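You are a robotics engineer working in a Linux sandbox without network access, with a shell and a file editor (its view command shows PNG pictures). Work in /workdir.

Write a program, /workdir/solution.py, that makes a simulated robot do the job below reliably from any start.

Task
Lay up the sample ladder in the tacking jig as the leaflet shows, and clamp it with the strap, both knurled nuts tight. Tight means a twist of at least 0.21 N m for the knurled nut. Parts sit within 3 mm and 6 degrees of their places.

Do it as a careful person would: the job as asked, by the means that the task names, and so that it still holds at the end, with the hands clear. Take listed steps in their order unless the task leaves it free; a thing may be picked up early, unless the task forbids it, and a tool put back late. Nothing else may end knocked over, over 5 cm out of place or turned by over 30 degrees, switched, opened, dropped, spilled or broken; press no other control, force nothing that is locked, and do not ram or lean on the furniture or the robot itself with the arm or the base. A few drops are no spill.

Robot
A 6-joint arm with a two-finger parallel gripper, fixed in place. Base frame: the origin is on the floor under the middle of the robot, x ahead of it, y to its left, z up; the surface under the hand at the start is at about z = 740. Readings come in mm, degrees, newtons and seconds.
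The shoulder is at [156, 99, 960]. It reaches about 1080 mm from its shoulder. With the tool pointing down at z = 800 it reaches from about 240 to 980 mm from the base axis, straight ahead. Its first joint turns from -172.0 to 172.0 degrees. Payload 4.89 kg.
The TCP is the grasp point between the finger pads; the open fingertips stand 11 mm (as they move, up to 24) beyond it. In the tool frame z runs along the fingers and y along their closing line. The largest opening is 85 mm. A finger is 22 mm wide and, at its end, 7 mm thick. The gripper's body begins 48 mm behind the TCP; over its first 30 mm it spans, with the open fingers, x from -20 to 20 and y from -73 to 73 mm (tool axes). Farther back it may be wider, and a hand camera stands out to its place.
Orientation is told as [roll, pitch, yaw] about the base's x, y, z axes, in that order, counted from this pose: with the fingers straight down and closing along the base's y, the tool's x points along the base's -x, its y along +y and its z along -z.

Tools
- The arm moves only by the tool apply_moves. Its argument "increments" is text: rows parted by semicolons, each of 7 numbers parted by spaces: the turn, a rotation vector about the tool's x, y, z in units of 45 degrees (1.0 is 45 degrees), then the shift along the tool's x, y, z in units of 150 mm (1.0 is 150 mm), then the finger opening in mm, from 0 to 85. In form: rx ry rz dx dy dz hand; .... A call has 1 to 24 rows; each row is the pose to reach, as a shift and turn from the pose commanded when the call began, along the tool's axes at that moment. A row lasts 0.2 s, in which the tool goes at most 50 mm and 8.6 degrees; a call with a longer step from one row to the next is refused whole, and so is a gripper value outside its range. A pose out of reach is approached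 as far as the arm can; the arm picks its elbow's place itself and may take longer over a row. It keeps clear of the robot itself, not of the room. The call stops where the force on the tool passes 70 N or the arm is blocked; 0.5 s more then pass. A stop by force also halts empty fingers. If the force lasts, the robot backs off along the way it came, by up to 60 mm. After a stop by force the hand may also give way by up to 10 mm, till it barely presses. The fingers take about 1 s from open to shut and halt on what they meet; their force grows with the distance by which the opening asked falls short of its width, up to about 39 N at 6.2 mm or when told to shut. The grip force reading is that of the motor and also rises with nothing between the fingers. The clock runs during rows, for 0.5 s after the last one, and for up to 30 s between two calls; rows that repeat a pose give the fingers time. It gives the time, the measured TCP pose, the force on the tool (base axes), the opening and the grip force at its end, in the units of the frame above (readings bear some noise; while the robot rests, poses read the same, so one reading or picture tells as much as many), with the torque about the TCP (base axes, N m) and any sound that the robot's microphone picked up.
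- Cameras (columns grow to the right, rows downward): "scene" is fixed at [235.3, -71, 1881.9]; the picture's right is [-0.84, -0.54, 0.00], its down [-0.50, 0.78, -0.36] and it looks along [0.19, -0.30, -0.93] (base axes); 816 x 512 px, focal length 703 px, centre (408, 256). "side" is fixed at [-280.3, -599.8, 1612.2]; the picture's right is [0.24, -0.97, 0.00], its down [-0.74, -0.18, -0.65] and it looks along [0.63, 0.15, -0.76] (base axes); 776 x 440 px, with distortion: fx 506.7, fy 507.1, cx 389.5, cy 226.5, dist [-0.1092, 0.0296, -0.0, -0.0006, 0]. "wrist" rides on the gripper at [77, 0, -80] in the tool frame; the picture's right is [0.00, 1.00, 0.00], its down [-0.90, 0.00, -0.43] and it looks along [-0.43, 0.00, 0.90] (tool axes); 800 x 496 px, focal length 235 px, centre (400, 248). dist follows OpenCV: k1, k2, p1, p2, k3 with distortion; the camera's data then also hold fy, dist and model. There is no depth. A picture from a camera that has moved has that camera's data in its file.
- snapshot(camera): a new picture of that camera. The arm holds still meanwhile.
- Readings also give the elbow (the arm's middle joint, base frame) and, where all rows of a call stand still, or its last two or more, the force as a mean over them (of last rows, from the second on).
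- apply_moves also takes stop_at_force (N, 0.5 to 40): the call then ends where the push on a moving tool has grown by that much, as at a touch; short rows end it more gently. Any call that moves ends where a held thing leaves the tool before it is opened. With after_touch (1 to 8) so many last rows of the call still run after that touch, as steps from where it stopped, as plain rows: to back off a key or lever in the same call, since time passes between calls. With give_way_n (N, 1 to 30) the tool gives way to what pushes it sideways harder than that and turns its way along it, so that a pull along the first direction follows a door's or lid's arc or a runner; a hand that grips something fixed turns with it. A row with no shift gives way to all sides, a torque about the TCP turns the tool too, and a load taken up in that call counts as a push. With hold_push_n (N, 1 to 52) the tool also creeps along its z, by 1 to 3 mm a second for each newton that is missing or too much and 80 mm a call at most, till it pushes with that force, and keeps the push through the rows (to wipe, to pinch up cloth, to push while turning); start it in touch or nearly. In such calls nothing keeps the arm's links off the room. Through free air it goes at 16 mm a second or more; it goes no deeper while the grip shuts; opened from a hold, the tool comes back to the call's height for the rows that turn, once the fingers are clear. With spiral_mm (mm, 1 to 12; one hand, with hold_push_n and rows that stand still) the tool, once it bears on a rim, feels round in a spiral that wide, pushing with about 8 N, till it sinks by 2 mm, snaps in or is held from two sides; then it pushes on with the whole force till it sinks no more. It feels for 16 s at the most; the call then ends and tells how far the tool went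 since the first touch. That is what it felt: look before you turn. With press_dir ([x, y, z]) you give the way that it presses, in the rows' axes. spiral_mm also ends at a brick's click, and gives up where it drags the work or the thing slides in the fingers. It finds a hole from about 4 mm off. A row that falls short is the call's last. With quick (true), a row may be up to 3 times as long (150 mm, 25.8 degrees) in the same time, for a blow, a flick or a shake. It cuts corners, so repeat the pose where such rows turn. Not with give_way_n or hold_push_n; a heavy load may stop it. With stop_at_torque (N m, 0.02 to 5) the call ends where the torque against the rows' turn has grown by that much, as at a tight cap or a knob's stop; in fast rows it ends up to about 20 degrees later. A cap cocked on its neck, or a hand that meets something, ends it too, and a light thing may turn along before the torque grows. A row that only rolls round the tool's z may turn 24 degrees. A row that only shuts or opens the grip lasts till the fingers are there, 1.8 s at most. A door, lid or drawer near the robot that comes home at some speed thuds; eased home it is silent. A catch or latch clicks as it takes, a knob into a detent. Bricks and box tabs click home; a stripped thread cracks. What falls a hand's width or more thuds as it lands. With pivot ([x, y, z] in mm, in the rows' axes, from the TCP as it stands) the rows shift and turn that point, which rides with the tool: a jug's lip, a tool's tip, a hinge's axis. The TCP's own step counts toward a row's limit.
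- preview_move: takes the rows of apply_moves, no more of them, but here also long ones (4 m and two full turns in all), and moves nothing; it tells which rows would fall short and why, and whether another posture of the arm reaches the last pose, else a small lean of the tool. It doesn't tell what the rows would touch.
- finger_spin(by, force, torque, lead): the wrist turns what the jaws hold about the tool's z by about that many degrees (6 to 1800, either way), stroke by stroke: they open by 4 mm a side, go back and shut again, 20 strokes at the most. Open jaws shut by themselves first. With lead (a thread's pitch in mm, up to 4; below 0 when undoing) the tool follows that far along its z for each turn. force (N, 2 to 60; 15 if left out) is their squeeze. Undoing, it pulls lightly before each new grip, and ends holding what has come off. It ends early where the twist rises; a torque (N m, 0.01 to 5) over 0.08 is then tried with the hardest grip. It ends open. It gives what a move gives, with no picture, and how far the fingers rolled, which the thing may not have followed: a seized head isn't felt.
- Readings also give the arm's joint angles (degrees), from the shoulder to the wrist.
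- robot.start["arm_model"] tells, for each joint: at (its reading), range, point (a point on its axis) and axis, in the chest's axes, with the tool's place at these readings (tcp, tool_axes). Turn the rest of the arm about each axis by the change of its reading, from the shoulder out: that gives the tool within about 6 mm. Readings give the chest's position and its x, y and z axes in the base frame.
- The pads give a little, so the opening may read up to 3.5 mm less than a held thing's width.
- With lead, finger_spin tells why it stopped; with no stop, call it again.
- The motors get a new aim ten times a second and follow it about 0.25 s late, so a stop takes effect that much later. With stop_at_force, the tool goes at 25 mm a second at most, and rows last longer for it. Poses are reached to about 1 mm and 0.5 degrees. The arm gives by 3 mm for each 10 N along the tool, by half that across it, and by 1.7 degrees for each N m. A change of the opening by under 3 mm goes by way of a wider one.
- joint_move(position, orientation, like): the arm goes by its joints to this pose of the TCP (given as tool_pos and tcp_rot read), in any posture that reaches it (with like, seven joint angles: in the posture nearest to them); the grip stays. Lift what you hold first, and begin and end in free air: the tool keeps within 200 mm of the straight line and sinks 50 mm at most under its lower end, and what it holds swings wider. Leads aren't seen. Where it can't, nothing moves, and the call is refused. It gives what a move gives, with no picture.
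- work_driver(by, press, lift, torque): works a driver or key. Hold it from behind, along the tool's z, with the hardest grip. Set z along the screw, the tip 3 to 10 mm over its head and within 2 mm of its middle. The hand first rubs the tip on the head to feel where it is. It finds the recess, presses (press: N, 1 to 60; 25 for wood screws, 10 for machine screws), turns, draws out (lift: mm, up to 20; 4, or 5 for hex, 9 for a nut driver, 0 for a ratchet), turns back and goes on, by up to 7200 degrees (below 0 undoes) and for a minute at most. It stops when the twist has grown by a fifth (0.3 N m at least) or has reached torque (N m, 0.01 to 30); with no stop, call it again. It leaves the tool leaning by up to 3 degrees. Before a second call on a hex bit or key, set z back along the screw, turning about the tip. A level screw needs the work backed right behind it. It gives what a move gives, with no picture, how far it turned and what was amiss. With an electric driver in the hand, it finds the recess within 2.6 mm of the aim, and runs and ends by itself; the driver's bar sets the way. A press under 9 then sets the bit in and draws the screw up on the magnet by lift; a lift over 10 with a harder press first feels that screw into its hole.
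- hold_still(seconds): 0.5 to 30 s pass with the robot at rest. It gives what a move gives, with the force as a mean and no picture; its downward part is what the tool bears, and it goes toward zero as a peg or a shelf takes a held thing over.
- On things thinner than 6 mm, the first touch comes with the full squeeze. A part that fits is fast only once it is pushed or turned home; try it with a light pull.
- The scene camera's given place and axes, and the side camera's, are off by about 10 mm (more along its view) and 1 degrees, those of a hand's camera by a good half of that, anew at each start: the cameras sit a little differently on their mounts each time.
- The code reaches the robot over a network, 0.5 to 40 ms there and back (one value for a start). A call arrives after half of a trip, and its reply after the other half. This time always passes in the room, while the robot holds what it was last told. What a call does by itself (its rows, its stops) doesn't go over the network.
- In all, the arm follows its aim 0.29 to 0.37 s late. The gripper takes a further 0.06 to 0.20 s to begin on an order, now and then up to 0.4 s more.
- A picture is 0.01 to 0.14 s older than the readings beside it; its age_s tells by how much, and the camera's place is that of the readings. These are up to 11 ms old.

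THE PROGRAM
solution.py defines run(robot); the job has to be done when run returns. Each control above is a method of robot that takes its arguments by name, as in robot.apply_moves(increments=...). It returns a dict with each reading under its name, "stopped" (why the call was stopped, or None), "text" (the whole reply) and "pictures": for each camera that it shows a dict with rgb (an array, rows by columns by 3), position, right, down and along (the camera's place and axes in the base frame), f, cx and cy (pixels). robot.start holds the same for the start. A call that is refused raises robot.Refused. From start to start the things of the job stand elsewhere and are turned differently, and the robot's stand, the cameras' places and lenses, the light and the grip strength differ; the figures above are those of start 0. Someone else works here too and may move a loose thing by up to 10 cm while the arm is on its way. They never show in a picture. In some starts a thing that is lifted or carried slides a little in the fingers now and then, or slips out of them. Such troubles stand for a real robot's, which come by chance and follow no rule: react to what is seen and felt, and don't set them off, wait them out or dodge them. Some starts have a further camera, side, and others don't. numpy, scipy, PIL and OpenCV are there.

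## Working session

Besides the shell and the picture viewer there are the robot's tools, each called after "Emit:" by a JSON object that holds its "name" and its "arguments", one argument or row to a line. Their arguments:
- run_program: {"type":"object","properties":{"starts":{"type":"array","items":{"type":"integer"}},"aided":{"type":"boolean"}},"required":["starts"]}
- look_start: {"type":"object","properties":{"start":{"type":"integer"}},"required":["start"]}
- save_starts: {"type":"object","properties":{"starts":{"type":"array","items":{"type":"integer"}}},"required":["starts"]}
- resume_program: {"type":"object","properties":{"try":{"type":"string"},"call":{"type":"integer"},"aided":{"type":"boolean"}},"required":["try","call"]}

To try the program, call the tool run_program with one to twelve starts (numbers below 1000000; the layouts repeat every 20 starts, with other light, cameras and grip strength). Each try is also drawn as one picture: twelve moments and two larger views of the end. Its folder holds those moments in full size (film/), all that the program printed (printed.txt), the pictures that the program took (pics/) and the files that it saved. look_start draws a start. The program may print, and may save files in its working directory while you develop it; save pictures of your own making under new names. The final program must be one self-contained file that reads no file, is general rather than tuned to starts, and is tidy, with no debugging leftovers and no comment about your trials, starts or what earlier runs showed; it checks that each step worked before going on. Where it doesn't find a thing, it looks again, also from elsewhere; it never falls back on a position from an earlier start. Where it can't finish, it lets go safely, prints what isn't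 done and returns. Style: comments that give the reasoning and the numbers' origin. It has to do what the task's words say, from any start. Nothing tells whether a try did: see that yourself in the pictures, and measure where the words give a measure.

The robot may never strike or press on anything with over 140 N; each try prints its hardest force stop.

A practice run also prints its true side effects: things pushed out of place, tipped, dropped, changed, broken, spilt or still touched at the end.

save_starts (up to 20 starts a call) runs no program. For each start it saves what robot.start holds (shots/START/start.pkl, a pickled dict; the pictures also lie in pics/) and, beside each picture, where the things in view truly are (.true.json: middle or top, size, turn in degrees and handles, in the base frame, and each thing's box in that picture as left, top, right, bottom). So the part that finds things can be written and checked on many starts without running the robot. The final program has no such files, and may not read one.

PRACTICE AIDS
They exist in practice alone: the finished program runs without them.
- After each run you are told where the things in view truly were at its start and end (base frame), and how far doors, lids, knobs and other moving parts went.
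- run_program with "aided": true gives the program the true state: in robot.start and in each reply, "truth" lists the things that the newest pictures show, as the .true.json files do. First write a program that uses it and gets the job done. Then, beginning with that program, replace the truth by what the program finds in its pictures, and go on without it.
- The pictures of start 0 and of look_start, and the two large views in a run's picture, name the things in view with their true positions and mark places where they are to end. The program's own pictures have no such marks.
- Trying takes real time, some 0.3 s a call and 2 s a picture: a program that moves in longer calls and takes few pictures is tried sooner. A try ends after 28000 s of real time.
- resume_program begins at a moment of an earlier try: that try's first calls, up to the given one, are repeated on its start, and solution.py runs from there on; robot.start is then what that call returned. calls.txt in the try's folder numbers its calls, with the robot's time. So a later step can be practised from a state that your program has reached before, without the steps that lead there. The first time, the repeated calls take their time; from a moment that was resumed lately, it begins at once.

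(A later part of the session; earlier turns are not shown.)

```bash
cd /workdir && cat src/c_arm.py src/d_view.py src/dev_wrap.py
```

```text
# ----------------------------------------------------------------------- arm

class Arm:
    """Moves in the work frame and keeps track of the commanded pose."""

    ROLL_LIMIT = 170  # the last joint turns 175 degrees either way

    def __init__(self, robot):
        self.robot, self.reply = robot, robot.start
        self.base = Pose()  # the robot's base, seen from the work frame
        self.opening = min(85, self.width)
        model = robot.start["arm_model"]
        point, axis = np.array(model["point"]), np.array(model["axis"])
        self.column = point[0] + robot.start["chest position"]
        self.links = [length(np.cross(point[b] - point[a], axis[1])) for a, b in ((1, 3), (3, 4))]
        self.side_step = (point[6] - point[0]) @ axis[1]
        self.wrist_step = abs((point[6] - point[5]) @ axis[5])
        self.tool_length = (model["tcp"] - point[5]) @ axis[6]
        self.forget_aim()

    @property
    def in_base(self):
        R = Rotation.from_euler("xyz", self.reply["tcp_rot"], degrees=True).as_matrix()
        return Pose(self.reply["tool_pos"], R @ DOWN)

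    @property
    def pose(self):
        return self.base * self.in_base

    @property
    def width(self):
        return self.reply["grip_width"]

    @property
    def moment(self):
        return self.base.R @ self.reply["moment"]

    def reframe(self, base):
        self.aim = base * self.base.inverse() * self.aim
        self.base = base

    def posture(self, pose):
        """The arm at this tool pose: (spare reach in mm, first joint, last joint, wrist points)."""
        tool = self.base.inverse() * pose
        z = tool.R[:, 2]
        wrist = tool.p - self.tool_length * z - self.column
        swing = heading(wrist) - np.degrees(np.arcsin(min(1, self.side_step / length(wrist[:2]))))
        side = turn(Z * swing) @ Y
        link = unit(np.cross(z, side))
        forearm_end = wrist - self.wrist_step * link - self.side_step * side
        span = length(forearm_end)
        # Under 170 mm of span the hand comes close to the upper arm, and with the
        # tool within 25 degrees of the shoulder's axis the wrist is near a singularity.
        spare = min(sum(self.links) - span, span - 170, 65 - abs(angle(z, side) - 90))
        roll = np.degrees(np.arctan2(np.cross(tool.R[:, 0], link) @ z, -tool.R[:, 0] @ link))
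        joints = self.column + [wrist, wrist - self.wrist_step * link, forearm_end]
        return spare, swing, roll, self.base(joints)

    def reaches(self, pose):
        spare, _, roll, _ = self.posture(pose)
        return spare > 8 and abs(roll) < self.ROLL_LIMIT

    def within_reach(self, pose):
        """The pose, drawn level toward the middle of the arm's range as far as needed."""
        out = (pose.p - self.base(self.column)) * [1, 1, 0]
        step = unit(out) * (-10 if length(out) > 600 else 10)
        for _ in range(60):
            if self.posture(pose)[0] > 5:
                break
            pose = pose.shifted(step)
        return pose

    # Rows count from the commanded pose, which is not told, and the arm settles
    # some 0.4 mm and 0.2 degrees off it. A Kalman filter estimates it, so that
    # moves aim at their goal instead of chasing that scatter.
    SCATTER = np.diag([0.4] * 3 + [0.2] * 3) ** 2

    def forget_aim(self):
        self.aim, self.doubt = self.pose, self.SCATTER * 4

    def update_aim(self, aim):
        lever = np.eye(6)
        lever[:3, 3:] = np.radians(np.cross(np.eye(3), aim.p - self.aim.p)).T
        doubt = lever @ self.doubt @ lever.T + self.SCATTER * 0.05
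        now = self.pose
        error = np.r_[now.p - aim.p, turn_vector(now.R @ aim.R.T)]
        weight = np.linalg.inv(doubt + self.SCATTER)
        if error @ weight @ error > 60:
            return self.forget_aim()
        step = doubt @ weight @ error
        self.aim = Pose(aim.p + step[:3], turn(step[3:]) @ aim.R)
        self.doubt = doubt - doubt @ weight @ doubt

    def call(self, control, **arguments):
        try:
            self.reply = control(**arguments)
        except self.robot.Refused as refusal:
            raise Setback(refusal) from refusal
        return self.reply["stopped"]

    def send(self, poses, **options):
        """One call with a row for each pose. Returns why it stopped, or None."""
        rows = []
        for pose in poses:
            step = self.aim.inverse() * pose
            row = [*turn_vector(step.R) / 45, *step.p / 150, self.opening]
            rows.append(" ".join(f"{number:.6f}" for number in row))
        stopped = self.call(self.robot.apply_moves, increments=";".join(rows), **options)
        if stopped and "row's line" in stopped and angle(self.aim.R[:, 0], poses[-1].R[:, 0]) < 1:
            way = unit(poses[-1].p - self.aim.p)
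            self.aim = poses[-1].shifted(way * (way @ (self.pose.p - poses[-1].p)))
        elif stopped or "hold_push_n" in options or "give_way_n" in options:
            self.forget_aim()
        else:
            self.update_aim(poses[-1])
        return stopped

    def line(self, start, goal, step, turn_step, distance=0):
        """Poses along a straight line; the turn goes the way that the last joint allows."""
        (_, swing0, roll0, _), (_, swing1, roll1, _) = self.posture(start), self.posture(goal)
        leans, yaw0, yaw1 = (lean_of(start), lean_of(goal)), yaw_of(start), yaw_of(goal)
        allowed = (swing1 - swing0) - (roll1 - roll0)
        spin = allowed + wrap(yaw1 - yaw0 - allowed)
        count = max(length(goal.p - start.p) / step, distance / step,
                    (abs(spin) + length(leans[1] - leans[0])) / turn_step, 1)
        return [Pose(start.p + t * (goal.p - start.p),
                     turn(leans[0] + t * (leans[1] - leans[0])) @ turn(Z * (yaw0 + t * spin)) @ DOWN)
                for t in np.linspace(0, 1, int(np.ceil(count)) + 1)[1:]]

    def move(self, *goals, step=45, turn_step=8, **options):
        """Goes through the goals, step mm a row. Returns why it stopped, or None."""
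        poses = [self.aim]
        for goal in goals:
            poses += self.line(poses[-1], goal, step, turn_step)
        for first in range(1, len(poses), 20):  # 20 rows stay under half a turn
            lead_in = self.line(self.aim, poses[first], 48, 8.4)[-4:]
            stopped = self.send(lead_in + poses[first + 1:first + 20], **options)
            if stopped:
                return stopped
            if length(self.pose.p - poses[first:first + 20][-1].p) > 15:
                return "fell short"
        return None

    def go(self, *goals, **options):
        """A move through free air, which has to arrive."""
        stopped = self.move(*goals, **options)
        if stopped:
            raise Setback(stopped)

    def settle(self, goal, **options):
        """Goes to the goal and corrects what a long way has left over."""
        self.go(goal, **options)
        for _ in range(3):
            if length(self.aim.p - goal.p) < 0.4 and length(turn_vector(self.aim.R @ goal.R.T)) < 0.2:
                break
            self.go(goal)

    def touch(self, goal, force, step=3):
        """Moves slowly toward the goal; true if something was met on the way."""
        stopped = self.move(goal, step=step, stop_at_force=force)
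        if stopped and "force" not in stopped:
            raise Setback(stopped)
        return bool(stopped)

    def press_down(self, force, spiral=None):
        """Pushes straight down, feeling round for a hole if a spiral's width is given."""
        options = {"spiral_mm": spiral} if spiral else {}
        way = [float(c) for c in -Z @ self.aim.R]
        self.send([self.aim] * (3 if spiral else 8), hold_push_n=force, press_dir=way, **options)

    def fingers(self, opening):
        self.opening = float(np.clip(opening, 0, 85))
        aim, doubt = self.aim, self.doubt
        if not self.send([aim]):
            self.aim, self.doubt = aim, doubt  # what the fingers touch may deflect the arm

    def spin(self, **options):
        self.call(self.robot.finger_spin, **options)
        dbg('spun', options, self.reply.get('fingers rolled'), self.reply['stopped'], self.pose.p, self.width)
        self.opening = min(85, self.width)
        self.forget_aim()

    def withstands(self, torque):
        """Grips what is between the open fingers, and tries if it stands up to a clockwise twist."""
        def twist():
            self.call(self.robot.hold_still, seconds=1)
            return -self.pose.R[:, 2] @ self.moment

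        opening, zero = self.opening, twist()
        self.fingers(0)
        stopped = self.send([self.aim * flat(0, 0, 0, 2 * row) for row in range(1, 25)],
                            stop_at_torque=float(max(0.06, torque - (twist() - zero))))
        dbg('twist', stopped, self.width)
        self.fingers(opening)
        return "torque" in (stopped or "")

# ------------------------------------------------------------------ pictures

# The hand camera's nominal mount in the tool frame, from the robot's data sheet.
MOUNT = Pose([77, 0, -80], turn(-Y * 25.5) @ turn(Z * 90))


def sample(image, pixels, outside=0.0):
    """The image's values at these pixel places, interpolated."""
    at = np.asarray(pixels, np.float32).reshape(-1, 2)
    padded = np.resize(at, (len(at) // 1024 + 1, 1024, 2))
    values = cv2.remap(image, padded, None, cv2.INTER_LINEAR, borderValue=(outside,) * 3)
    return values.reshape(-1, *image.shape[2:])[:len(at)].reshape(pixels.shape[:-1] + image.shape[2:])


def lattice(x_range, y_range, z, pitch):
    """Points of a level grid; rows run along y and columns along x."""
    x, y = np.meshgrid(*(np.arange(a, b + pitch / 2, pitch) for a, b in (x_range, y_range)))
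    return np.stack([x, y, np.full_like(x, z, float)], -1)


def peak_offset(before, at, after):
    """Where the parabola through three samples peaks, from the middle one."""
    return np.clip(0.5 * (before - after) / np.minimum(before - 2 * at + after, -1e-9), -1, 1)


def ramp(values, low, high):
    return np.clip((values - low) / (high - low), 0, 1)


class View:
    """A picture and the place of its camera in the work frame."""

    def __init__(self, picture, arm=None):
        self.rgb = np.asarray(picture["rgb"], np.uint8)
        self.size = self.rgb.shape[:2]
        self.focal = picture["f"]
        self.centre = np.array([picture["cx"], picture["cy"]]) - 0.5
        R = Rotation.from_matrix(np.transpose([picture[k] for k in ("right", "down", "along")]))
        self.camera = Pose(picture["position"], R.as_matrix())
        self.bench_tint, self.colours = (0, 0), {}
        if arm:
            # The picture's axes have more digits than the tool's angles.
            self.tool_in_base = Pose(arm.in_base.p, self.camera.R @ MOUNT.R.T)
            self.opening = arm.width

    def place(self, base, mount):
        self.tool = base * self.tool_in_base
        self.camera = self.tool * mount
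        return self

    def project(self, points):
        seen = self.camera.local(points)
        return seen[..., :2] / np.maximum(seen[..., 2:], 1) * self.focal + self.centre

    def rays(self, pixels):
        slope = (np.asarray(pixels, float) - self.centre) / self.focal
        return unit(slope @ self.camera.R[:, :2].T + self.camera.R[:, 2])

    def on_level(self, pixels, z):
        ray = self.rays(pixels)
        return self.camera.p + ray * (z - self.camera.p[2]) / np.minimum(ray[..., 2:], -1e-3)

    def outline(self, points):
        """Outline of the points' convex hull, cut off 10 mm before the lens; in 1/8 pixels."""
        depth = self.camera.local(points)[:, 2] - 10
        ahead = depth > 0
        if not ahead.any():
            return None
        if not ahead.all():
            share = (depth[ahead, None] / (depth[ahead, None] - depth[~ahead]))[..., None]
            cuts = points[ahead, None] * (1 - share) + points[~ahead] * share
            points = np.vstack([points[ahead], cuts.reshape(-1, 3)])
        return cv2.convexHull(np.round(self.project(points) * 8).astype(np.int32))

    def paint(self, image, hulls, value, grow=0):
        for points in hulls:
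            outline = self.outline(points)
            if outline is not None:
                cv2.fillConvexPoly(image, outline, value, shift=3)
                if grow:
                    cv2.polylines(image, [outline], True, value, 2 * grow, shift=3)
        return image

    def covered_by(self, hulls, grow=0):
        return self.paint(np.zeros(self.size, np.uint8), hulls, 1, grow) > 0

    def behind_hand(self, grow):
        return self.covered_by([self.tool(piece) for piece in hand_pieces(self.opening)], grow)

    def tint(self):
        """log(red / green) and log(green / blue), which shadows leave as they are."""
        red, green, blue = cv2.split(np.log(cv2.GaussianBlur(np.float32(self.rgb), (0, 0), 0.7) + 4))
        return red - green - self.bench_tint[0], green - blue - self.bench_tint[1]

    def shows(self, colour):
        """How much each pixel looks like the colour, from 0 to 1.

        Against the bench's tint, steel reads about (-0.05, -0.2), rust up to (0.25, 0),
        the plate (-0.35, -0.2), wood (0.15, 0.13), paper (-0.02, -0.1), brass and
        yellow paint (0.2, 0.7) and red paint (1.0, -0.2).
        """
        if not self.colours:
            warm, gold = self.tint()
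            light = self.rgb[..., 1] / np.float32(np.percentile(self.rgb[:300:4, ::4, 1], 70) + 1)
            red = ramp(warm - np.maximum(gold, 0) / 2, 0.35, 0.6)
            yellow = ramp(gold, 0.25, 0.45) * (1 - red)
            steel = np.minimum(ramp(warm - gold, 0.04, 0.13), ramp(warm, -0.18, -0.1)) * (1 - red)
            wood = self.covered_by(WOOD, 2)
            steel[wood] = np.minimum(steel[wood], ramp(gold[wood], -0.04, -0.14))
            maps = {"red": red, "yellow": yellow, "steel": steel,
                    "steel or yellow": np.maximum(steel, yellow),
                    "bright steel": steel * ramp(light, 0.5, 0.75),
                    "dark steel": steel * ramp(light, 0.85, 0.6),
                    "paper": ramp(gold, -0.03, -0.08)}
            self.colours = {name: np.uint8(255 * image) for name, image in maps.items()}
        return self.colours[colour] / np.float32(255)


# ------------------------------------------------------------ finding the jig

def teal_patch(view, z):
    """Middle, sides and yaw of the largest teal patch, as if it lay at height z."""
    red, green, blue = cv2.split(np.log(cv2.GaussianBlur(view.rgb, (0, 0), 1.2) + np.float32(4)))
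    teal = (green - red > 0.16) & (blue - red > 0.1) & (blue - green < 0.16) & (green > 3)
    teal = cv2.morphologyEx(teal.astype(np.uint8), cv2.MORPH_CLOSE, np.ones((5, 5)))
    outlines = cv2.findContours(teal, cv2.RETR_EXTERNAL, cv2.CHAIN_APPROX_NONE)[0]
    outlines = [view.on_level(o[:, 0], z)[:, :2].astype(np.float32) for o in outlines if len(o) > 80]
    outlines = [o for o in outlines if length(o.mean(0)) < 1200 and np.ptp(o, axis=0).max() < 700]
    if not outlines:
        return None
    middle, sides, yaw = cv2.minAreaRect(max(outlines, key=cv2.contourArea))
    return np.array(middle), sorted(sides), yaw + 90 * (sides[0] < sides[1])


def find_ring(view, centre, radii, search):
    """Pixel of a bright level ring's middle within search mm of centre, or None."""
    pitch, half = 0.25 if search < 6 else 0.5, radii[1] + 2
    radius = length(lattice((-half, half), (-half, half), 0, pitch))
    pattern = cv2.GaussianBlur(np.float32((radius > radii[0]) & (radius < radii[1])), (0, 0), 0.5 / pitch)
    window = (-half - search, half + search)
    # Steel stands out from the teal plate best in the red channel.
    patch = sample(np.float32(view.rgb[..., 0]), view.project(centre + lattice(window, window, 0, pitch)))
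    match = cv2.matchTemplate(patch, pattern, cv2.TM_CCOEFF_NORMED)
    row, col = np.unravel_index(match.argmax(), match.shape)
    if match[row, col] < 0.62 or min(row, col) < 1 or max(row, col) > len(match) - 2:
        return None
    at = [col + peak_offset(*match[row, col - 1:col + 2]), row + peak_offset(*match[row - 1:row + 2, col])]
    return view.project(centre + [*(np.array(at) * pitch - search), 0])


def sight_rings(views, search):
    sightings = []
    for view in views:
        hidden = np.float32(view.behind_hand(22))
        for centre, radii in RINGS:
            if sample(hidden, view.project(centre + circle(radii[1] + 2, 0, 4)), 1).max() == 0:
                pixel = find_ring(view, centre, radii, search)
                if pixel is not None:
                    sightings.append((view, centre, pixel))
    return sightings


def calibrate(views, base, mount, searches):
    """Fits the jig's place and the camera's mount to the rings seen.

    Returns both, and how uncertain the jig's place is (mm), by the sightings that agree.
    """
    for search in searches:
        sightings = sight_rings([view.place(base, mount) for view in views], search)
        if len(sightings) < 3:
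            return base, mount, np.inf

        def misfit(x):
            frames = flat(*x[:4]) * base, mount.varied(x[4:])
            errors = [view.place(*frames).project(centre) - pixel for view, centre, pixel in sightings]
            off = MOUNT.inverse() * frames[1]  # said to be some 6 mm and 0.6 degrees
            return np.r_[np.ravel(errors), off.p / 60, turn_vector(off.R) / 3, x[2] / 100]

        fit = least_squares(misfit, np.zeros(10), loss="soft_l1", f_scale=0.3, x_scale="jac")
        fit = least_squares(misfit, fit.x, loss="cauchy", f_scale=0.4, x_scale="jac")
        base, mount = flat(*fit.x[:4]) * base, mount.varied(fit.x[4:])
    for view in views:
        view.place(base, mount)
    variances = np.linalg.inv(fit.jac.T @ fit.jac + 1e-6 * np.eye(10)).diagonal()
    return base, mount, 0.3 * np.sqrt(variances[:3].max())  # a sighting is good to 0.3 pixels


def bench_tint(views):
    """The tint of the bare bench round the jig; it takes out the light's and the camera's cast."""
    lanes = corners(np.linspace(-220, 220, 23), (-190, -160, 150), [0])
    readings = []
    for view in views:
        pixels = view.project(lanes)
        free = sample(np.float32(view.behind_hand(8)), pixels, 1) == 0
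        readings += list(sample(np.dstack(view.tint()), pixels)[free] + view.bench_tint)
    return tuple(map(float, np.median(readings, axis=0)))


# ---- development wrapper (not part of the final program)
import pickle as _pk, time as _tm, traceback as _tb, builtins as _bi
class _Rec:
    def __init__(s, robot):
        s._r = robot; s.start = robot.start; s.Refused = robot.Refused; s.n = 0
        s.f = open('rec.pkl', 'wb'); s.put('start', {}, robot.start)
    def put(s, name, kw, r):
        r = dict(r); r['pictures'] = {k: {a: b for a, b in c.items() if a != 'rgb'} for k, c in r.get('pictures', {}).items()}
        _pk.dump((name, kw, r), s.f); s.f.flush()
    def __getattr__(s, name):
        def f(**kw):
            s.n += 1
            try: r = getattr(s._r, name)(**kw)
            except s.Refused as e:
                s.put(name, kw, {'refused': str(e)}); raise
            s.put(name, kw, r); return r
        return f
_run = run
_REC = None; _LOG = None
def dbg(*a):
    global _LOG
    if _LOG is None: _LOG = open('log.txt', 'w')
    with np.printoptions(suppress=True, precision=1, linewidth=200):
        _bi.print(_REC.n if _REC else 0, *[round(float(x), 2) if isinstance(x, (float, np.floating)) else x for x in a], file=_LOG, flush=True)
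def print(*a):
    dbg('PRINT', *a); _bi.print(*a)
def run(robot):
    global _REC
    _REC = _Rec(robot); t = _tm.time(); c = _tm.process_time()
    try: _run(_REC)
    except Exception:
        dbg(_tb.format_exc()); raise
    finally: dbg('real', _tm.time() - t, 'cpu', _tm.process_time() - c, 'MB', __import__('resource').getrusage(0).ru_maxrss // 1024)
```

```bash
cd /workdir && cat src/e_see.py
```

```text
# ---------------------------------------------------------- finding the parts

class Scene:
    """What stands on the bench besides the part that is being dealt with."""

    def __init__(self, ground, leaflet, parts):
        self.ground, self.leaflet, self.parts = ground, leaflet, parts
        self.relief = Relief([piece for part in parts for piece in part.pieces], ground)
        self.masks = {}

    def including(self, part):
        return Scene(self.ground, self.leaflet, self.parts + [part])

    def drop(self, part):
        """How far the part is from resting on something."""
        return self.relief.gaps(part.pose(part.kind.skin), 2).min()

    def mask(self, view, kind):
        """1 where the picture can tell nothing about a part of this kind."""
        if (view, kind) not in self.masks:
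            hidden = view.behind_hand(3) | view.covered_by(self.leaflet, 3)
            words = set(kind.colour.split())
            alike = [piece for part in self.parts for piece in part.pieces
                     if words & set(part.kind.colour.split()) and (kind, part.kind) != (WASHER, STRAP)]
            if kind not in (PIN, NUT):  # the fittings, floor and wall are grey too
                alike += FITTINGS + [PLATE if kind is LEAFLET else LETTERING]
                alike += WOOD * bool(kind.bend)  # and the curved bars' rust is as brown as wood
                hidden |= ~view.covered_by([corners(BENCH_X, BENCH_Y, [0]) * 0.99])
            self.masks[view, kind] = hidden | view.covered_by(alike, 1)
        return np.float32(self.masks[view, kind])


def silhouette(view, pieces):
    """Points on the outline of the pieces, 2.5 pixels apart, and its normals in the picture."""
    points, normals = [np.zeros((0, 3))], [np.zeros((0, 2))]
    for piece in pieces:
        pixels = view.project(piece)
        if view.camera.local(piece)[:, 2].min() < 20 or (abs(pixels / view.centre - 1) > 1.1).any(1).all():
            continue
        order = cv2.convexHull(np.float32(pixels), returnPoints=False)[:, 0]
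        order = np.r_[order, order[0]]
        sides = np.diff(pixels[order], axis=0)
        run = np.r_[0, np.cumsum(length(sides))]
        stops = np.arange(1, run[-1], 2.5)
        points.append(np.column_stack([np.interp(stops, run, c) for c in piece[order].T]))
        normals.append(unit(sides[np.searchsorted(run, stops) - 1]) @ [[0, -1], [1, 0]])
    return np.vstack(points), np.vstack(normals)


def visible_outline(view, part, scene):
    body = [part.pose(piece) for piece in part.kind.body]
    points, normals = silhouette(view, body)
    if not len(points):
        return points, normals
    pixels, mask = view.project(points), scene.mask(view, part.kind)
    sight = view.camera.p - points
    on_the_way = points[:, None] + unit(sight)[:, None] * np.arange(4, 80, 3)[:, None]
    keep = ((sample(np.float32(view.covered_by(body)), pixels + 2 * normals) < 0.5)
            & (sample(mask, pixels + 2.5 * normals, 1) + sample(mask, pixels - normals, 1) == 0)
            & (scene.relief.gaps(on_the_way).min(1) > 0) & (length(sight) < 420))
    if part.kind.is_long:  # where its pieces join there is no edge across it
        lengthwise = unit(view.project(points + part.pose.R[:, 0]) - pixels)
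        keep &= (abs((lengthwise * normals).sum(1)) < 0.03 + 250 * part.kind.bend) | part.is_end(points)
    if part.kind.is_long and part.kind.is_round:  # a cut end mirrors the bench when seen face on
        outward = np.sign(part.pose.local(points)[:, :1]) * part.pose.R[:, 0]
        keep &= ~part.is_end(points) | ((unit(sight) * outward).sum(1) < 0.2)
    if part.kind.bend:  # the dark undersides of these merge with their shadows
        keep &= (view.rays(pixels + normals) - view.rays(pixels))[:, 2] * view.focal > -0.1
    return points[keep], normals[keep]


def find_edges(view, colour, pixels, normals, reach):
    """Along each normal: how far off the colour ends, and how clearly (0 to 1)."""
    offsets = np.arange(-reach - 3, reach + 3.1, 0.5)
    at = pixels[:, None] + offsets[:, None] * normals[:, None]
    drop = ndimage.correlate1d(sample(view.shows(colour), at), np.repeat([0.25, 0, -0.25], [4, 3, 4]))
    # The colour tells which edge is the part's; the steepest slope tells just where it is.
    # It is capped so that the flank of a highlight doesn't win.
    slope = ndimage.gaussian_filter1d(length(np.gradient(sample(np.float32(view.rgb), at), axis=1)), 1)
    strength = slope / (slope + 6) * np.clip(drop, 0, 0.85)
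    rows, best = np.arange(len(at)), 6 + (strength / (1 + (offsets / reach) ** 2))[:, 6:-6].argmax(1)
    shift = peak_offset(*(strength[rows, best + i] for i in (-1, 0, 1)))
    return offsets[best] + shift / 2, drop[rows, best]


def fit(part, views, scene, reaches=(6, 4, 2.5), freedom=np.eye(6) * 5):
    """Lays the part's outline on the edges in the pictures.

    The rows of freedom are the shifts and turns (mm, degrees) by which it may be off.
    Returns its pose, and the share of the outline that is borne out (None if none is in sight).
    """
    kind, total, pose = part.kind, np.zeros(len(freedom)), part.pose
    for reach in reaches:
        slopes, misses, clear, zone, zoom = [], [], [], [], []
        for view in views:
            now = Part(kind, pose)
            points, normals = visible_outline(view, now, scene)
            if len(points):
                pixels = view.project(points)
                miss, drop = find_edges(view, kind.colour, pixels, normals, reach)
                by_shift = np.column_stack([((view.project(points + e) - pixels) * normals).sum(1)
                                            for e in (X, Y, Z)])
                slopes.append(np.c_[by_shift, np.radians(np.cross(points - pose.p, by_shift))] @ freedom.T)
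                zoom.append(length(by_shift))
                misses.append(miss)
                clear.append(drop > 0.3)
                along = pose.local(points)[:, 0]
                zone.append(np.sign(along) * (abs(along) > kind.half - 15) * (1 + now.is_end(points)))
        if sum(map(len, misses)) < 12:
            return part.pose, None
        slopes, misses, clear, zone, zoom = map(np.concatenate, (slopes, misses, clear, zone, zoom))
        step = np.zeros(len(freedom))
        for scale in np.geomspace(reach, reach / 4, 5):
            weighted = slopes.T * clear / (1 + ((misses - slopes @ step) / scale) ** 2) ** 2
            step = np.linalg.solve(weighted @ slopes + np.eye(len(step)), weighted @ misses - total)
        total += step
        pose = Pose(part.pose.p + total @ freedom[:, :3], turn(total @ freedom[:, 3:]) @ part.pose.R)
    good = clear & (abs(misses - slopes @ step) < np.maximum(1.5, 0.7 * zoom))  # 1.5 pixels or 0.7 mm
    # Bars are told apart by their length, so each end that is in sight has to agree too.
    ends = [clear[zone == end] for end in (-2, -1, 1, 2) if kind.is_long and (zone == end).sum() >= 8]
    return pose, min([good.mean()] + [seen.mean() + 0.25 for seen in ends])


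def squared(kind, pose):
    """The pose with a round part's arbitrary spin, and tilts within the noise, taken out."""
    along = pose.R @ kind.axis
    if kind is WASHER and along[2] < 0:
        along = -along
    if abs(along[2]) > np.cos(np.radians(12 if kind is WASHER else 8)):
        along = Z * np.sign(along[2])
    elif abs(along[2]) * kind.half < 1.3:
        along = unit(along * [1, 1, 0])
    level = unit(np.cross(Z, along)) if abs(along[2]) < 1 else Y
    if not kind.spins:  # the way a curved bar bulges counts
        own = unit(np.cross(np.cross(along, pose.R[:, 1]), along))
        level = level * np.sign(level @ own) if abs(level @ own) > np.cos(np.radians(9)) else own
    R = axes_from(along, level)
    R = R if kind.axis is Z else R @ turn(-Y * 90)
    return Pose(pose.p + (pose.R - R) @ kind.core.mean(0), R)


def face_nut(pose, views, scene):
    """The nut's pose with its collar on the right side.

    Along a radius the brightness varies by under 5 % on its plain face, and by over 24 % round the collar.
    """
    evidence = 0
    for view in views:
        sight = pose.local(view.camera.p)
        side = np.sign(sight[2])
        rings = view.project(pose([circle(radius, side * 5.75, 24) for radius in range(7, 13)]))
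        if angle(sight, side * Z) < 70 and sample(scene.mask(view, NUT), rings, 1).max() == 0:
            unevenness = np.median(np.ptp(np.log(sample(np.float32(view.rgb[..., 1]), rings) + 4), axis=0))
            evidence += side * max(0.13 - unevenness, -0.13) / length(sight) ** 4  # far pictures are blurred
    return pose if evidence >= 0 else pose * Pose(R=turn(180 * X))


def between_pockets(kind, pose):
    """A cross bar's pose, corrected along it if it lies in the jig, where the pockets hide its ends.

    If it is level it lies between them. If an end rides on a pocket, 8 mm higher, it is off toward that end.
    """
    for place in (place for k, place in PLACES if k is kind):
        along, across, height = pose.local(place.p)
        if abs(along) < 15 and abs(across) < 3 and abs(height) < 6 and abs(pose.R[:, 0] @ place.R[:, 1]) < 0.05:
            high_end = np.sign(pose.R[2, 0]) * (abs(pose.R[2, 0]) * kind.half > 2)
            return pose * Pose(X * (along + high_end * max(4, -high_end * along)))
    return pose


def runs_on(part, views, scene):
    """Whether a long part's colour goes on beyond one of its ends, so that it can't lie just there."""
    kind = part.kind
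    beyond = [part.pose([kind.spine(side * (kind.half + s)).p for s in range(10, 50, 4)]) for side in (-1, 1)]
    return any(seen_as(kind.colour, points, views, lambda view: scene.mask(view, kind)) > 0.6 for points in beyond)


def measure(part, views, scene):
    """Like fit, and uses that parts mostly stand upright or lie level, on top of what bears them."""
    kind = part.kind
    pose, agreement = fit(part, views, scene, (8, 6, 4, 2.5))
    if not kind.is_long and agreement is not None:
        standing = Part(kind, Pose(pose.p, turn(-90 * Y * (kind is PIN))))
        standing = fit(standing, views, scene, (8, 6, 4, 2.5), np.eye(6)[:3] * 5)
        if (standing[1] or 0) > agreement - 0.08:
            pose, agreement = standing
    if (agreement or 0) < 0.4:
        return pose, agreement
    if kind.is_long and runs_on(Part(kind, pose), views, scene):
        return pose, 0
    pose = squared(kind, face_nut(pose, views, scene) if kind is NUT else pose)
    gap = FLOORS.gaps(pose(kind.skin), -3).min()
    if kind is not PIN and -5 < gap < 2:
        pose = fit(Part(kind, pose.shifted(-gap * Z)), views, scene, (3, 2.5), np.eye(6)[[0, 1, 5]] * 2)[0]
    return between_pockets(kind, pose) if kind in (SHORT, LONG) else pose, agreement


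class Volume:
    """For each spot over a patch of the bench: how many pictures see it, and in a kind's colour."""

    PITCH = np.array([2.0, 2, 4])

    def __init__(self, kind, views, scene, x_range, y_range, top):
        self.kind, self.relief, self.corner = kind, scene.relief, np.array([x_range[0], y_range[0], 0])
        columns, rows, levels = (([x_range[1], y_range[1], top] - self.corner) // self.PITCH + 1).astype(int)
        self.votes = np.zeros((levels, rows, columns, 2), np.float32)
        for view in views:
            seeing = 1 - scene.mask(view, kind)
            seeing *= view.covered_by([view.camera.p * [1, 1, 0] + circle(1.6 * view.camera.p[2], 0)])
            image = np.dstack([seeing * view.shows(kind.colour), seeing])
            lens = np.c_[np.eye(3, 2) * view.focal, [*view.centre, 1]] @ view.camera.R.T
            for level, votes in enumerate(self.votes):
                origin = self.corner + level * self.PITCH * Z - view.camera.p
                plane = lens @ np.column_stack([self.PITCH * X, self.PITCH * Y, origin])
                ahead = plane[2, 0] * np.arange(columns) + plane[2, 1] * np.arange(rows)[:, None] > -plane[2, 2]
                warped = cv2.warpPerspective(image, plane, (columns, rows),
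                                             flags=cv2.INTER_LINEAR | cv2.WARP_INVERSE_MAP)
                cv2.accumulate(warped, votes, np.uint8(ahead))

    def share(self, points):
        """The share of the sightings of these points (the last axis but one) that show the colour."""
        index = np.round((points - self.corner) / self.PITCH).astype(int)
        votes = self.votes.reshape(-1, 2)[np.ravel_multi_index(index.T[::-1], self.votes.shape[:3], "clip").T]
        weight = np.minimum(votes[..., 1], 2) / 2  # it takes two pictures to tell a spot's height
        shares = votes[..., 0] / np.maximum(votes[..., 1], 2)
        return (weight * shares).mean(-1) / (0.85 * weight.mean(-1) + 0.15)

    def score(self, p, R):
        core, halo = (p[:, None] + points @ R.transpose(0, 2, 1) for points in (self.kind.core, self.kind.halo))
        # Parts neither sink into the bench nor float; a pin's core is 14 mm over its tip.
        astray = np.maximum(-core[..., 2].min(1), self.relief.gaps(core, 4).min(1) - 16)
        return self.share(core) - 0.7 * self.share(halo) - 0.03 * np.maximum(astray, 0)

    def climb(self, p, R, steps, random):
        """The poses, each improved by random steps in its own axes; the best first."""
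        scores = self.score(p, R)
        for scale in np.geomspace(1, 0.15, 70):
            six = random.normal(size=(len(p), 6)) * (random.random((len(p), 6)) < 0.4) * steps * scale
            new_p = p + (R @ six[:, :3, None])[..., 0]
            new_R = R @ Rotation.from_rotvec(six[:, 3:], degrees=True).as_matrix()
            new_scores = self.score(new_p, new_R)
            better = new_scores > scores
            p[better], R[better], scores[better] = new_p[better], new_R[better], new_scores[better]
        return [(scores[i], Pose(p[i], R[i])) for i in np.argsort(-scores)]

    def guesses(self, random):
        """Likely poses: the part is laid through random pairs of spots of its colour."""
        kind = self.kind
        coloured = self.votes[..., 0] > 0.7 * np.maximum(self.votes[..., 1], 2)
        spots = np.argwhere(coloured)[:, ::-1] * self.PITCH + self.corner
        if len(spots) < 8:
            return []
        a, b = spots[random.integers(len(spots), size=(2, 300000))]
        apart = length(a - b)
        fitting = np.flatnonzero((apart > 0.9 * kind.half) & (apart < 2 * kind.half))[:60000]
        a, b, apart = a[fitting], b[fitting], apart[fitting]
        joined = self.share(a[:, None] + np.linspace(0.1, 0.9, 7)[:, None] * (b - a)[:, None]) > 0.5
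        if not joined.any():
            return []
        pick = random.choice(np.flatnonzero(joined), 8000)
        way = unit(b - a)[pick]
        p = (a + b)[pick] / 2 + way * ((kind.half - apart[pick] / 2) * random.uniform(-1, 1, len(pick)))[:, None]
        rolls = random.choice([0.01, 1 if kind in (NUT, THICK, THIN) else 0.1], (len(p), 1))
        up = Z + rolls * random.normal(size=p.shape)
        across = unit(np.cross(up, way))
        R = np.stack([way, across, np.cross(way, across)], -1)
        p += across * -kind.core[:, 1].mean()
        # Only the best few of each neighbourhood go on, so that one part can't crowd out another.
        order = np.argsort(-self.score(p, R))
        cells = np.c_[p[order, :2] // 12, order % 3]
        order = order[np.sort(np.unique(cells, axis=0, return_index=True)[1])[:250]]
        sway = np.degrees(4 / kind.half)
        return self.climb(p[order], R[order], [3 + kind.half / 12, 3, 4, 15, sway, sway], random)


def seen_as(colour, points, views, hidden):
    """How much the points show the colour, in the pictures where hidden(view) leaves them free."""
    sightings = []
    for view in views:
        pixels = view.project(points[length(points - view.camera.p) < 380])
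        if len(pixels):
            sightings += list(sample(view.shows(colour), pixels)[sample(hidden(view), pixels, 1) < 0.3])
    return sum(sightings) / (len(sightings) + len(points) / 2)


def point_pin(pose, views, scene):
    """The pin's pose with its steel tip at the right end."""
    def hidden(view):
        return scene.mask(view, SHORT) + cv2.dilate(view.shows("red"), np.ones((7, 7)))

    def evidence(way):
        tip = way(corners((-26, -24, -22), (-2, 0, 2), (-2, 2)))
        # Under the body the tip doesn't show, but it lifts the body off what it stands on.
        room_below = ramp(FLOORS.gaps(tip, -3).min(), -4, 0)
        return seen_as("steel", tip, views, hidden) + 0.6 * max(0, way.R[2, 0]) ** 3 * (2 * room_below - 1)

    return max(pose, pose * flat(0, 0, 0, 180), key=evidence)


def has_yellow_ends(part, views, scene):
    ends = [part.pose(np.outer(part.kind.half - np.arange(4, 16, 2), side * X)) for side in (-1, 1)]
    return all(seen_as("yellow", end, views, lambda view: scene.mask(view, NUT)) > 0.2 for end in ends)


def search(kind, wanted, views, scene, x_range, y_range, random, hints=()):
    """Up to the wanted number of parts of a kind, besides those that the scene holds.

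    The hints are poses that are worth a look in any case.
    """
    tried, candidates, found = [], [], []
    volume = Volume(kind, views, scene, x_range, y_range, 84)
    hints = [(volume.share(pose(kind.core)), pose) for pose in hints]
    for score, guess in [hint for hint in hints if hint[0] > 0.35] + volume.guesses(random):
        part = Part(kind, guess)
        rivals = [other for other in tried if part.overlaps(other)]
        if score < 0.35 or len(tried) > 3 * wanted + 8:
            break
        if len(rivals) > 3 or any(part.offset(other.pose) < 7 for other in rivals):
            continue
        if any(agreement > 0.85 and part.overlaps(other) for _, agreement, other in candidates):
            continue
        tried.append(part)
        pose, agreement = measure(part, views, scene)
        dbg('  cand', kind.name, score, guess.p, pose.p, agreement)
        if (agreement or 0) > 0.55 and (kind is not LONG or has_yellow_ends(Part(kind, pose), views, scene)):
            candidates.append((score, agreement, Part(kind, pose)))
    ranking = [part for _, _, part in sorted(candidates, key=lambda candidate: -sum(candidate[:2]))]
    for rank, part in enumerate(ranking):
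        if len(found) < wanted and not any(map(part.overlaps, scene.parts + ranking[:rank])):
            if kind is PIN:
                part.pose = point_pin(part.pose, views, scene)
            if scene.drop(part) < 6 and (fit(part, views, scene, [2.5])[1] or 0) > 0.5:
                found.append(part)
                scene = scene.including(part)
    return found


def find_leaflet(views, scene, random):
    volume = Volume(LEAFLET, views, scene, BENCH_X, (100, BENCH_Y[1]), 0)
    p = random.uniform([-380, 130, 0], [380, 400, 0], (8000, 3))
    R = Rotation.from_euler("z", random.uniform(-45, 45, (len(p), 1)), degrees=True).as_matrix()
    best = np.argsort(-volume.score(p, R))[:60]
    score, pose = volume.climb(p[best], R[best], [20, 8, 0, 0, 0, 3], random)[0]
    if score < 0.6:
        return None
    return Part(LEAFLET, fit(Part(LEAFLET, pose), views, scene, (8, 5, 3), np.eye(6)[[0, 1, 5]] * 5)[0])
```

```bash
cd /workdir && cat src/f_plan.py
```

```text
# ------------------------------------------------------------------- planning

class Grasp:
    """hold: the tool's pose in the part's frame. A makeshift grasp only serves to move a part aside."""

    def __init__(self, hold, width, depth, cost, makeshift, family):
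        self.hold, self.width, self.depth = hold, width, depth
        self.cost, self.makeshift, self.family = cost, makeshift, family


@functools.cache
def grasps(kind):
    """All the ways to hold a kind of part."""
    # Where the part's middle line meets the pad: to the side of its middle, behind its tip; the cost.
    # The deeper a part sits, the farther it can slide before it is lost.
    spots = [(0, 15.5, 0), (0, 8, 0.6), (0, 6, 0.9), (0, 4.5, 1.4), (0, 3, 2.4), (0, 2, 4)]
    corner_spots = [(side * x, back, cost) for side in (-1, 1) for x, back, cost in ((6.5, 4.5, 3), (8.5, 2.5, 6))]
    twists, slants = range(0, 360, 15), (0, -10, 10, -20, 20, -30, 30)
    farthest = min(190 / WEIGHTS.get(kind, 1), kind.half - 5)  # a weak grip lets a bar swing at 220 N mm
    stations = [side * s for s in (0, 8, 16, 24, 40, 50, 60, 70, 85) for side in (-1, 1) if s <= farthest][1:]
    if kind is PIN:
        spots, slants, stations = spots + corner_spots, (90, 75, 55, 45, 35, 20, 0, -20, -45, -90), (3, -5, 11)
    elif kind is NUT:
        spots, slants, stations = spots + corner_spots, (0, 20, 35, 55, 90, 125, 145, 180), (0,)
    elif kind is WASHER:
        spots = [(0, 6, 0), (0, 3.2, 0.4), (0, 1.2, 1), (-6, 1.2, 2), (6, 1.2, 2), (0, 0.4, 3)]
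        slants, stations = (0, 15, 30, 60, 90), (0,)
    elif kind is STRAP:
        spots, twists = [(0, 15.5, 0), (0, 8, 0.5), (0, 3.5, 1), (0, 1, 2)], (0,)
    ways = []
    for twist, slant, station, side in itertools.product(twists, slants, stations, (0, 180)):
        R = turn(kind.axis * twist) @ turn(Y * slant) @ DOWN @ turn(Z * side)
        askew = kind is not PIN and (abs(slant) > 15 or abs(station) > 45 or not kind.spins and twist % 180 > 0)
        ways.append((kind.spine(station) * Pose(R=R), kind.width, abs(station - stations[0]) / 14, askew,
                     (slant, station, side, 0 if kind.spins else twist)))
        if kind is PIN and slant == 0 and station == -5:  # end to end, for a pin that lies along an edge
            ways.append((Pose(X * station, R @ turn(Z * 90)), 46.5, 3, True, (side,)))
    return [Grasp(at * Pose([-x, 0, back - fingertip(width)]), width, back, cost + extra,
                  makeshift or kind is NUT and x != 0, (family, x, back))  # a nut is spun about the tool's axis
            for at, width, cost, makeshift, family in ways for x, back, extra in spots]


# The gripper's body with the wrist's flange, and the hand camera with its bracket.
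HOUSING = skin([drum(46, -80, -200, 12), corners((40, 102), (-28, 28), (-68, -120))], 12)
# Empty fingers may open or shut on the way, and their tips come forward as they shut.
SWEEP = skin([piece for opening in range(5, 86, 20) for piece in hand_pieces(opening)], 8)


@functools.cache
def finger_skin(width, gap):
    """Points of the space that the fingers' last 20 mm sweep as they close, and of the rest of the hand."""
    shut, apart = hand_pieces(width), hand_pieces(min(85, width + 2 * gap))
    ends, rest = skin([np.vstack(pair) for pair in zip(shut[:4], apart)], 2), skin(apart, 7)
    return ends[ends[:, 2] > fingertip(width) - 20], rest[rest[:, 2] < fingertip(width) - 16]


def to_edge(points):
    """How far the points are from the bench's open edges."""
    return np.minimum(BENCH_X[1] - abs(points[..., 0]), points[..., 1] - BENCH_Y[0])


class Plan:
    def __init__(self, grasp, opening, target, release, cost):
        self.grasp, self.opening, self.target, self.release, self.cost = grasp, opening, target, release, cost


class Planner:
    """Chooses grasps and ways that keep the hand clear of what a scene holds."""

    # Room to spare at each side of the part, room round the pads, and the cost of making do with it.
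    ROOMS = ((9, 5, 0), (6, 3, 0.4), (4, 2, 1.5), (2.5, 1, 4), (1.6, 0, 9))

    def __init__(self, arm, scene):
        self.arm, self.scene, self.relief = arm, scene, scene.relief
        self.rooms = {}

    @staticmethod
    def awkwardness(R):
        """Cost of tool axes: least with the fingers down and the camera on the robot's side."""
        lean = np.degrees(np.arccos(np.clip(-R[..., 2, 2], -1, 1)))
        return np.where(lean < 57, lean / 10 + 6 * abs(R[..., 2, 1]) + 0.3 * (1 + R[..., 1, 0]) ** 2, np.inf)

    @staticmethod
    def snags_at(part, p, R):
        """How often the part could not be taken with the tool about so."""
        return sum((length(p - snag.p) < 14) & (abs(R[..., 1] @ snag.R[:, 1]) > 0.9) & (R[..., 2] @ snag.R[:, 2] > 0.9)
                   for snag in part.snags)

    def body_gap(self, tool):
        wrist = self.relief.gaps(self.arm.posture(tool)[3], 66).min() - 70  # its housings are 120 mm across
        return min(wrist, self.relief.gaps(tool(HOUSING), 8).min() - 5)

    def room(self, tool, width, rooms):
        """(opening, cost) for the fingers at this pose, or None if the hand has no room there."""
        if not all(self.arm.reaches(tool.shifted(Z * up)) for up in (0, 90)) or self.body_gap(tool) < 0:
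            return None
        for gap, margin, cost in rooms:
            pads, rest = finger_skin(width, gap if width else 0)
            if self.relief.gaps(tool(pads), margin).min() > 0.6 and self.relief.gaps(tool(rest), 3).min() > 1.5:
                return width + 2 * gap, cost
        return None

    def room_to_take(self, pose, grasp):
        if (pose, grasp) not in self.rooms:
            # The hand comes straight down, so if it leans sideways, the lower finger needs more room to pass.
            tool = pose * grasp.hold
            passing = (grasp.depth + 5) * np.tan(np.arcsin(abs(tool.R[2, 1])))
            self.rooms[pose, grasp] = self.room(tool, grasp.width, [r for r in self.ROOMS if r[0] > passing + 1])
        return self.rooms[pose, grasp]

    def options(self, part, makeshift):
        """The grasps with what they cost before room is counted, the cheapest first."""
        choice = [grasp for grasp in grasps(part.kind) if makeshift or not grasp.makeshift]
        p, R = part.pose([grasp.hold.p for grasp in choice]), part.pose.R @ [grasp.hold.R for grasp in choice]
        costs = self.awkwardness(R) + [grasp.cost for grasp in choice] + 12 * self.snags_at(part, p, R)
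        return [(costs[i], choice[i]) for i in np.argsort(costs) if costs[i] < np.inf]

    def delivery(self, grasp, targets, let_go_early):
        """The best of the (pose, cost) targets for this grasp, as (cost, pose, opening)."""
        best = (np.inf, None, None)
        costs = self.awkwardness([pose.R for pose, _ in targets] @ grasp.hold.R) + [cost for _, cost in targets]
        for i in np.argsort(costs)[:30]:
            if costs[i] >= best[0]:
                break
            room = self.room((targets[i][0] * grasp.hold).shifted(Z * let_go_early), grasp.width, self.ROOMS[1:4])
            if room and costs[i] + room[1] - 0.4 < best[0]:
                best = (costs[i] + room[1] - 0.4, targets[i][0], room[0])
        return best

    def transfer(self, part, targets, makeshift=False):
        """The best plan to take the part to one of the (pose, cost) targets, or None."""
        kind, best, deliveries = part.kind, None, {}
        spins = [turn(kind.axis * degrees) for degrees in range(0, 360 if kind.spins else 1, 15)]
        targets = [(pose * Pose(R=flip @ spin), cost) for pose, cost in targets for flip in kind.flips for spin in spins]
        least = min(cost for _, cost in targets)
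        for cost, grasp in self.options(part, makeshift):
            limit = best.cost if best else np.inf
            if cost + least >= limit:
                break
            if makeshift and not self.room_to_take(part.pose, grasp):
                continue
            if grasp.family not in deliveries:
                # A washer that is on its stud may slide down the last 5 mm by itself.
                deliveries[grasp.family] = self.delivery(grasp, targets, 5 if kind is WASHER else 0)
            extra, target, release = deliveries[grasp.family]
            room = cost + extra < limit and self.room_to_take(part.pose, grasp)
            if room and cost + extra + room[1] < limit:
                best = Plan(grasp, room[0], target, release, cost + extra + room[1])
        return best

    def freeing_shifts(self, part):
        """The level shifts with a free way that bring a part to where it can be lifted, the best first."""
        points, upright, shifts = part.pose(part.kind.skin), {}, []
        for cost, grasp in self.options(Part(part.kind, part.pose), True):
            tool = part.pose * grasp.hold
            if tool.R[2, 2] < -0.99 and tool(finger_skin(grasp.width, 4)[0])[:, 2].min() > points[:, 2].min() + 0.7:
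                upright.setdefault((*np.round(tool.p[:2] / 15), yaw_of(tool) // 30), (tool, grasp.width, cost))
        for yaw in range(0, 360, 15):
            for distance in itertools.chain(range(4, 20, 2), range(20, 200, 10)):
                shift = turn(Z * (yaw + heading(part.pose.R[:, 0]))) @ X * distance
                if self.relief.gaps(points + shift, -1).min() < -1 or to_edge(points + shift).min() < 5:
                    break
                costs = [(room[1] + cost, room[1]) for tool, width, cost in upright.values()
                         if (room := self.room(tool.shifted(shift), width, self.ROOMS[2:]))]
                if costs:
                    shifts.append((min(costs)[0] + distance / 25, shift))
                    if min(costs)[1] < 2:
                        break
        return [shift for _, shift in sorted(shifts, key=lambda entry: entry[0])]

    def slide(self, part):
        """How to bring a part along the ground to where it can be lifted: (tool pose, opening, shift), or None."""
        kind, points = part.kind, part.pose(part.kind.skin)

        def drags(shift):  # a bar is dragged by any spot that has room for the fingers
            for station in sorted(np.arange(10 - kind.half, kind.half - 9, 12), key=abs) * kind.is_long:
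                at = part.pose * kind.spine(station)
                for side in (0, 180):
                    yield hand(*at.p + Z * (fingertip(kind.width) - 3), heading(at.R[:, 0]) + side), kind.width, shift

        def pushes(shift):  # the shut fingers are 7 mm thick at their tips and 13 farther up
            way = unit(shift)
            start = points[points @ way < (points @ way).min() + 1].mean(0) - 17 * way
            for offset, side in itertools.product((0, 5, -5, 9, -9, 11, -11), (90, -90)):
                spot = start + offset * np.cross(Z, way)
                yield hand(*spot[:2], points[:, 2].min() + fingertip(0) + 1.5, heading(way) + side), 0, shift + 14 * way

        shifts = self.freeing_shifts(part)
        for means, rooms, shift in itertools.product((drags, pushes), (self.ROOMS[1:2], self.ROOMS[3:4]), shifts[:30]):
            for tool, width, travel in means(shift):
                stops = np.linspace(0, 1, int(length(travel) / 8) + 2)
                if not self.snags_at(part, tool.p, tool.R) and all(
                        self.room(tool.shifted(t * travel), width, rooms) for t in stops):
                    return tool, width and width + 2 * rooms[0][0], travel
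        return None

    def resting_places(self, part, R):
        """Free, level places for the part with axes R (turned any way), as (pose, cost), the best first."""
        kind, places = part.kind, []
        spots = lattice((-540, 540), (-180, 420), 0, 12).reshape(-1, 3)
        outline = kind.skin[::len(kind.skin) // 80 + 1]
        for yaw in range(0, 360, 30 if kind.is_long else 45):
            turned = turn(Z * yaw) @ R
            points = spots[:, None] + outline @ turned.T * [1, 1, 0]
            height = -self.relief.gaps(points, 16 if kind.is_long else 30).min(1)
            bears = -FLOORS.gaps(spots[:, None] + kind.core @ turned.T * [1, 1, 0], -6) == height[:, None]
            good = np.all([bears[:, side * kind.core[:, 0] > 0.3 * kind.half].any(1) for side in (-1, 1)], 0)
            good &= (height == 0) | (height == 18) & (kind.half > 150)  # on the bench or across its battens
            inside = to_edge(points).min(1)
            good &= inside > 20
            costs = (length(spots[:, :2] - part.pose.p[:2]) / 100 + ramp(inside, 120, 20) * (5 if kind.spins else 1)
                     + angle(turned @ kind.axis, part.pose.R @ kind.axis) / 90)
            places += [(Pose(spots[i] + Z * (height[i] - (kind.skin @ R[2]).min()), turned), costs[i])
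                       for i in np.flatnonzero(good)]
        return sorted(places, key=lambda place: place[1])

    def route(self, start, goal, shy):
        """Corners of a way round the leaflet; if shy, also round the jig, the rack and the bench's edges."""
        nodes = np.vstack([start, goal, lattice((-560, 560), (-160, 400), 0, 80).reshape(-1, 3)]) * [1, 1, 0]
        legs = nodes[None] - nodes[:, None]
        points = nodes[:, None, None] + legs[:, :, None] * np.linspace(0, 1, 30)[:, None]
        price = 1 + 10.0 * (self.scene.ground.gaps(points, 66) < -90)
        if shy:
            price += 6 * (self.scene.ground.gaps(points, 30) < -20)
            price += 4 * ((abs(points[..., 0]) > 530) | (points[..., 1] < -130))
        before = dijkstra(price.mean(-1) * length(legs) + 25, indices=1, return_predecessors=True)[1]
        way = [0]
        while way[-1] != 1:
            way.append(before[way[-1]])
        return nodes[way]

    def safe_height(self, tool, points, clearance):
        """The lowest height of the tool that leaves clearance under these points of the tool frame."""
        return tool.p[2] - min(self.relief.gaps(tool(points), 12).min() - clearance, self.body_gap(tool) - 5)

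    def way(self, goal, load=None):
        """Poses from the tool's place up, across at a safe height, and to over the goal.

        load: the points of a held part. It is carried at half speed and with room to slide down a little.
        """
        start, step, turn_step, clearance, points = self.arm.aim, 22, 4, 14, SWEEP
        if load is not None:
            pads, rest = finger_skin(5 * round(self.arm.width / 5), 2)
            step, turn_step, clearance, points = 11, 3, 22, np.vstack([pads[::5], rest, load])
        corners_of_way = self.route(start.p, goal.p, shy=load is not None and np.ptp(load, axis=0).max() < 60)
        run = np.r_[0, np.cumsum(length(np.diff(corners_of_way, axis=0)))]
        poses = [start] + self.arm.line(start, goal, step, turn_step, run[-1])  # two for each row
        for pose, at in zip(poses[1:], np.linspace(0, run[-1], len(poses))[1:]):
            pose.p[:2] = [np.interp(at, run, c) for c in corners_of_way.T[:2]]
        heights = ndimage.maximum_filter1d([self.safe_height(pose, points, clearance) for pose in poses], 5)
        heights = np.minimum(np.maximum.accumulate(heights), np.maximum.accumulate(heights[::-1])[::-1])
        poses = [pose.at_height(max(z, pose.p[2])) for pose, z in zip(poses, heights)]
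        return [self.arm.within_reach(pose) for pose in poses[:-1:2] + poses[-1:]]
```

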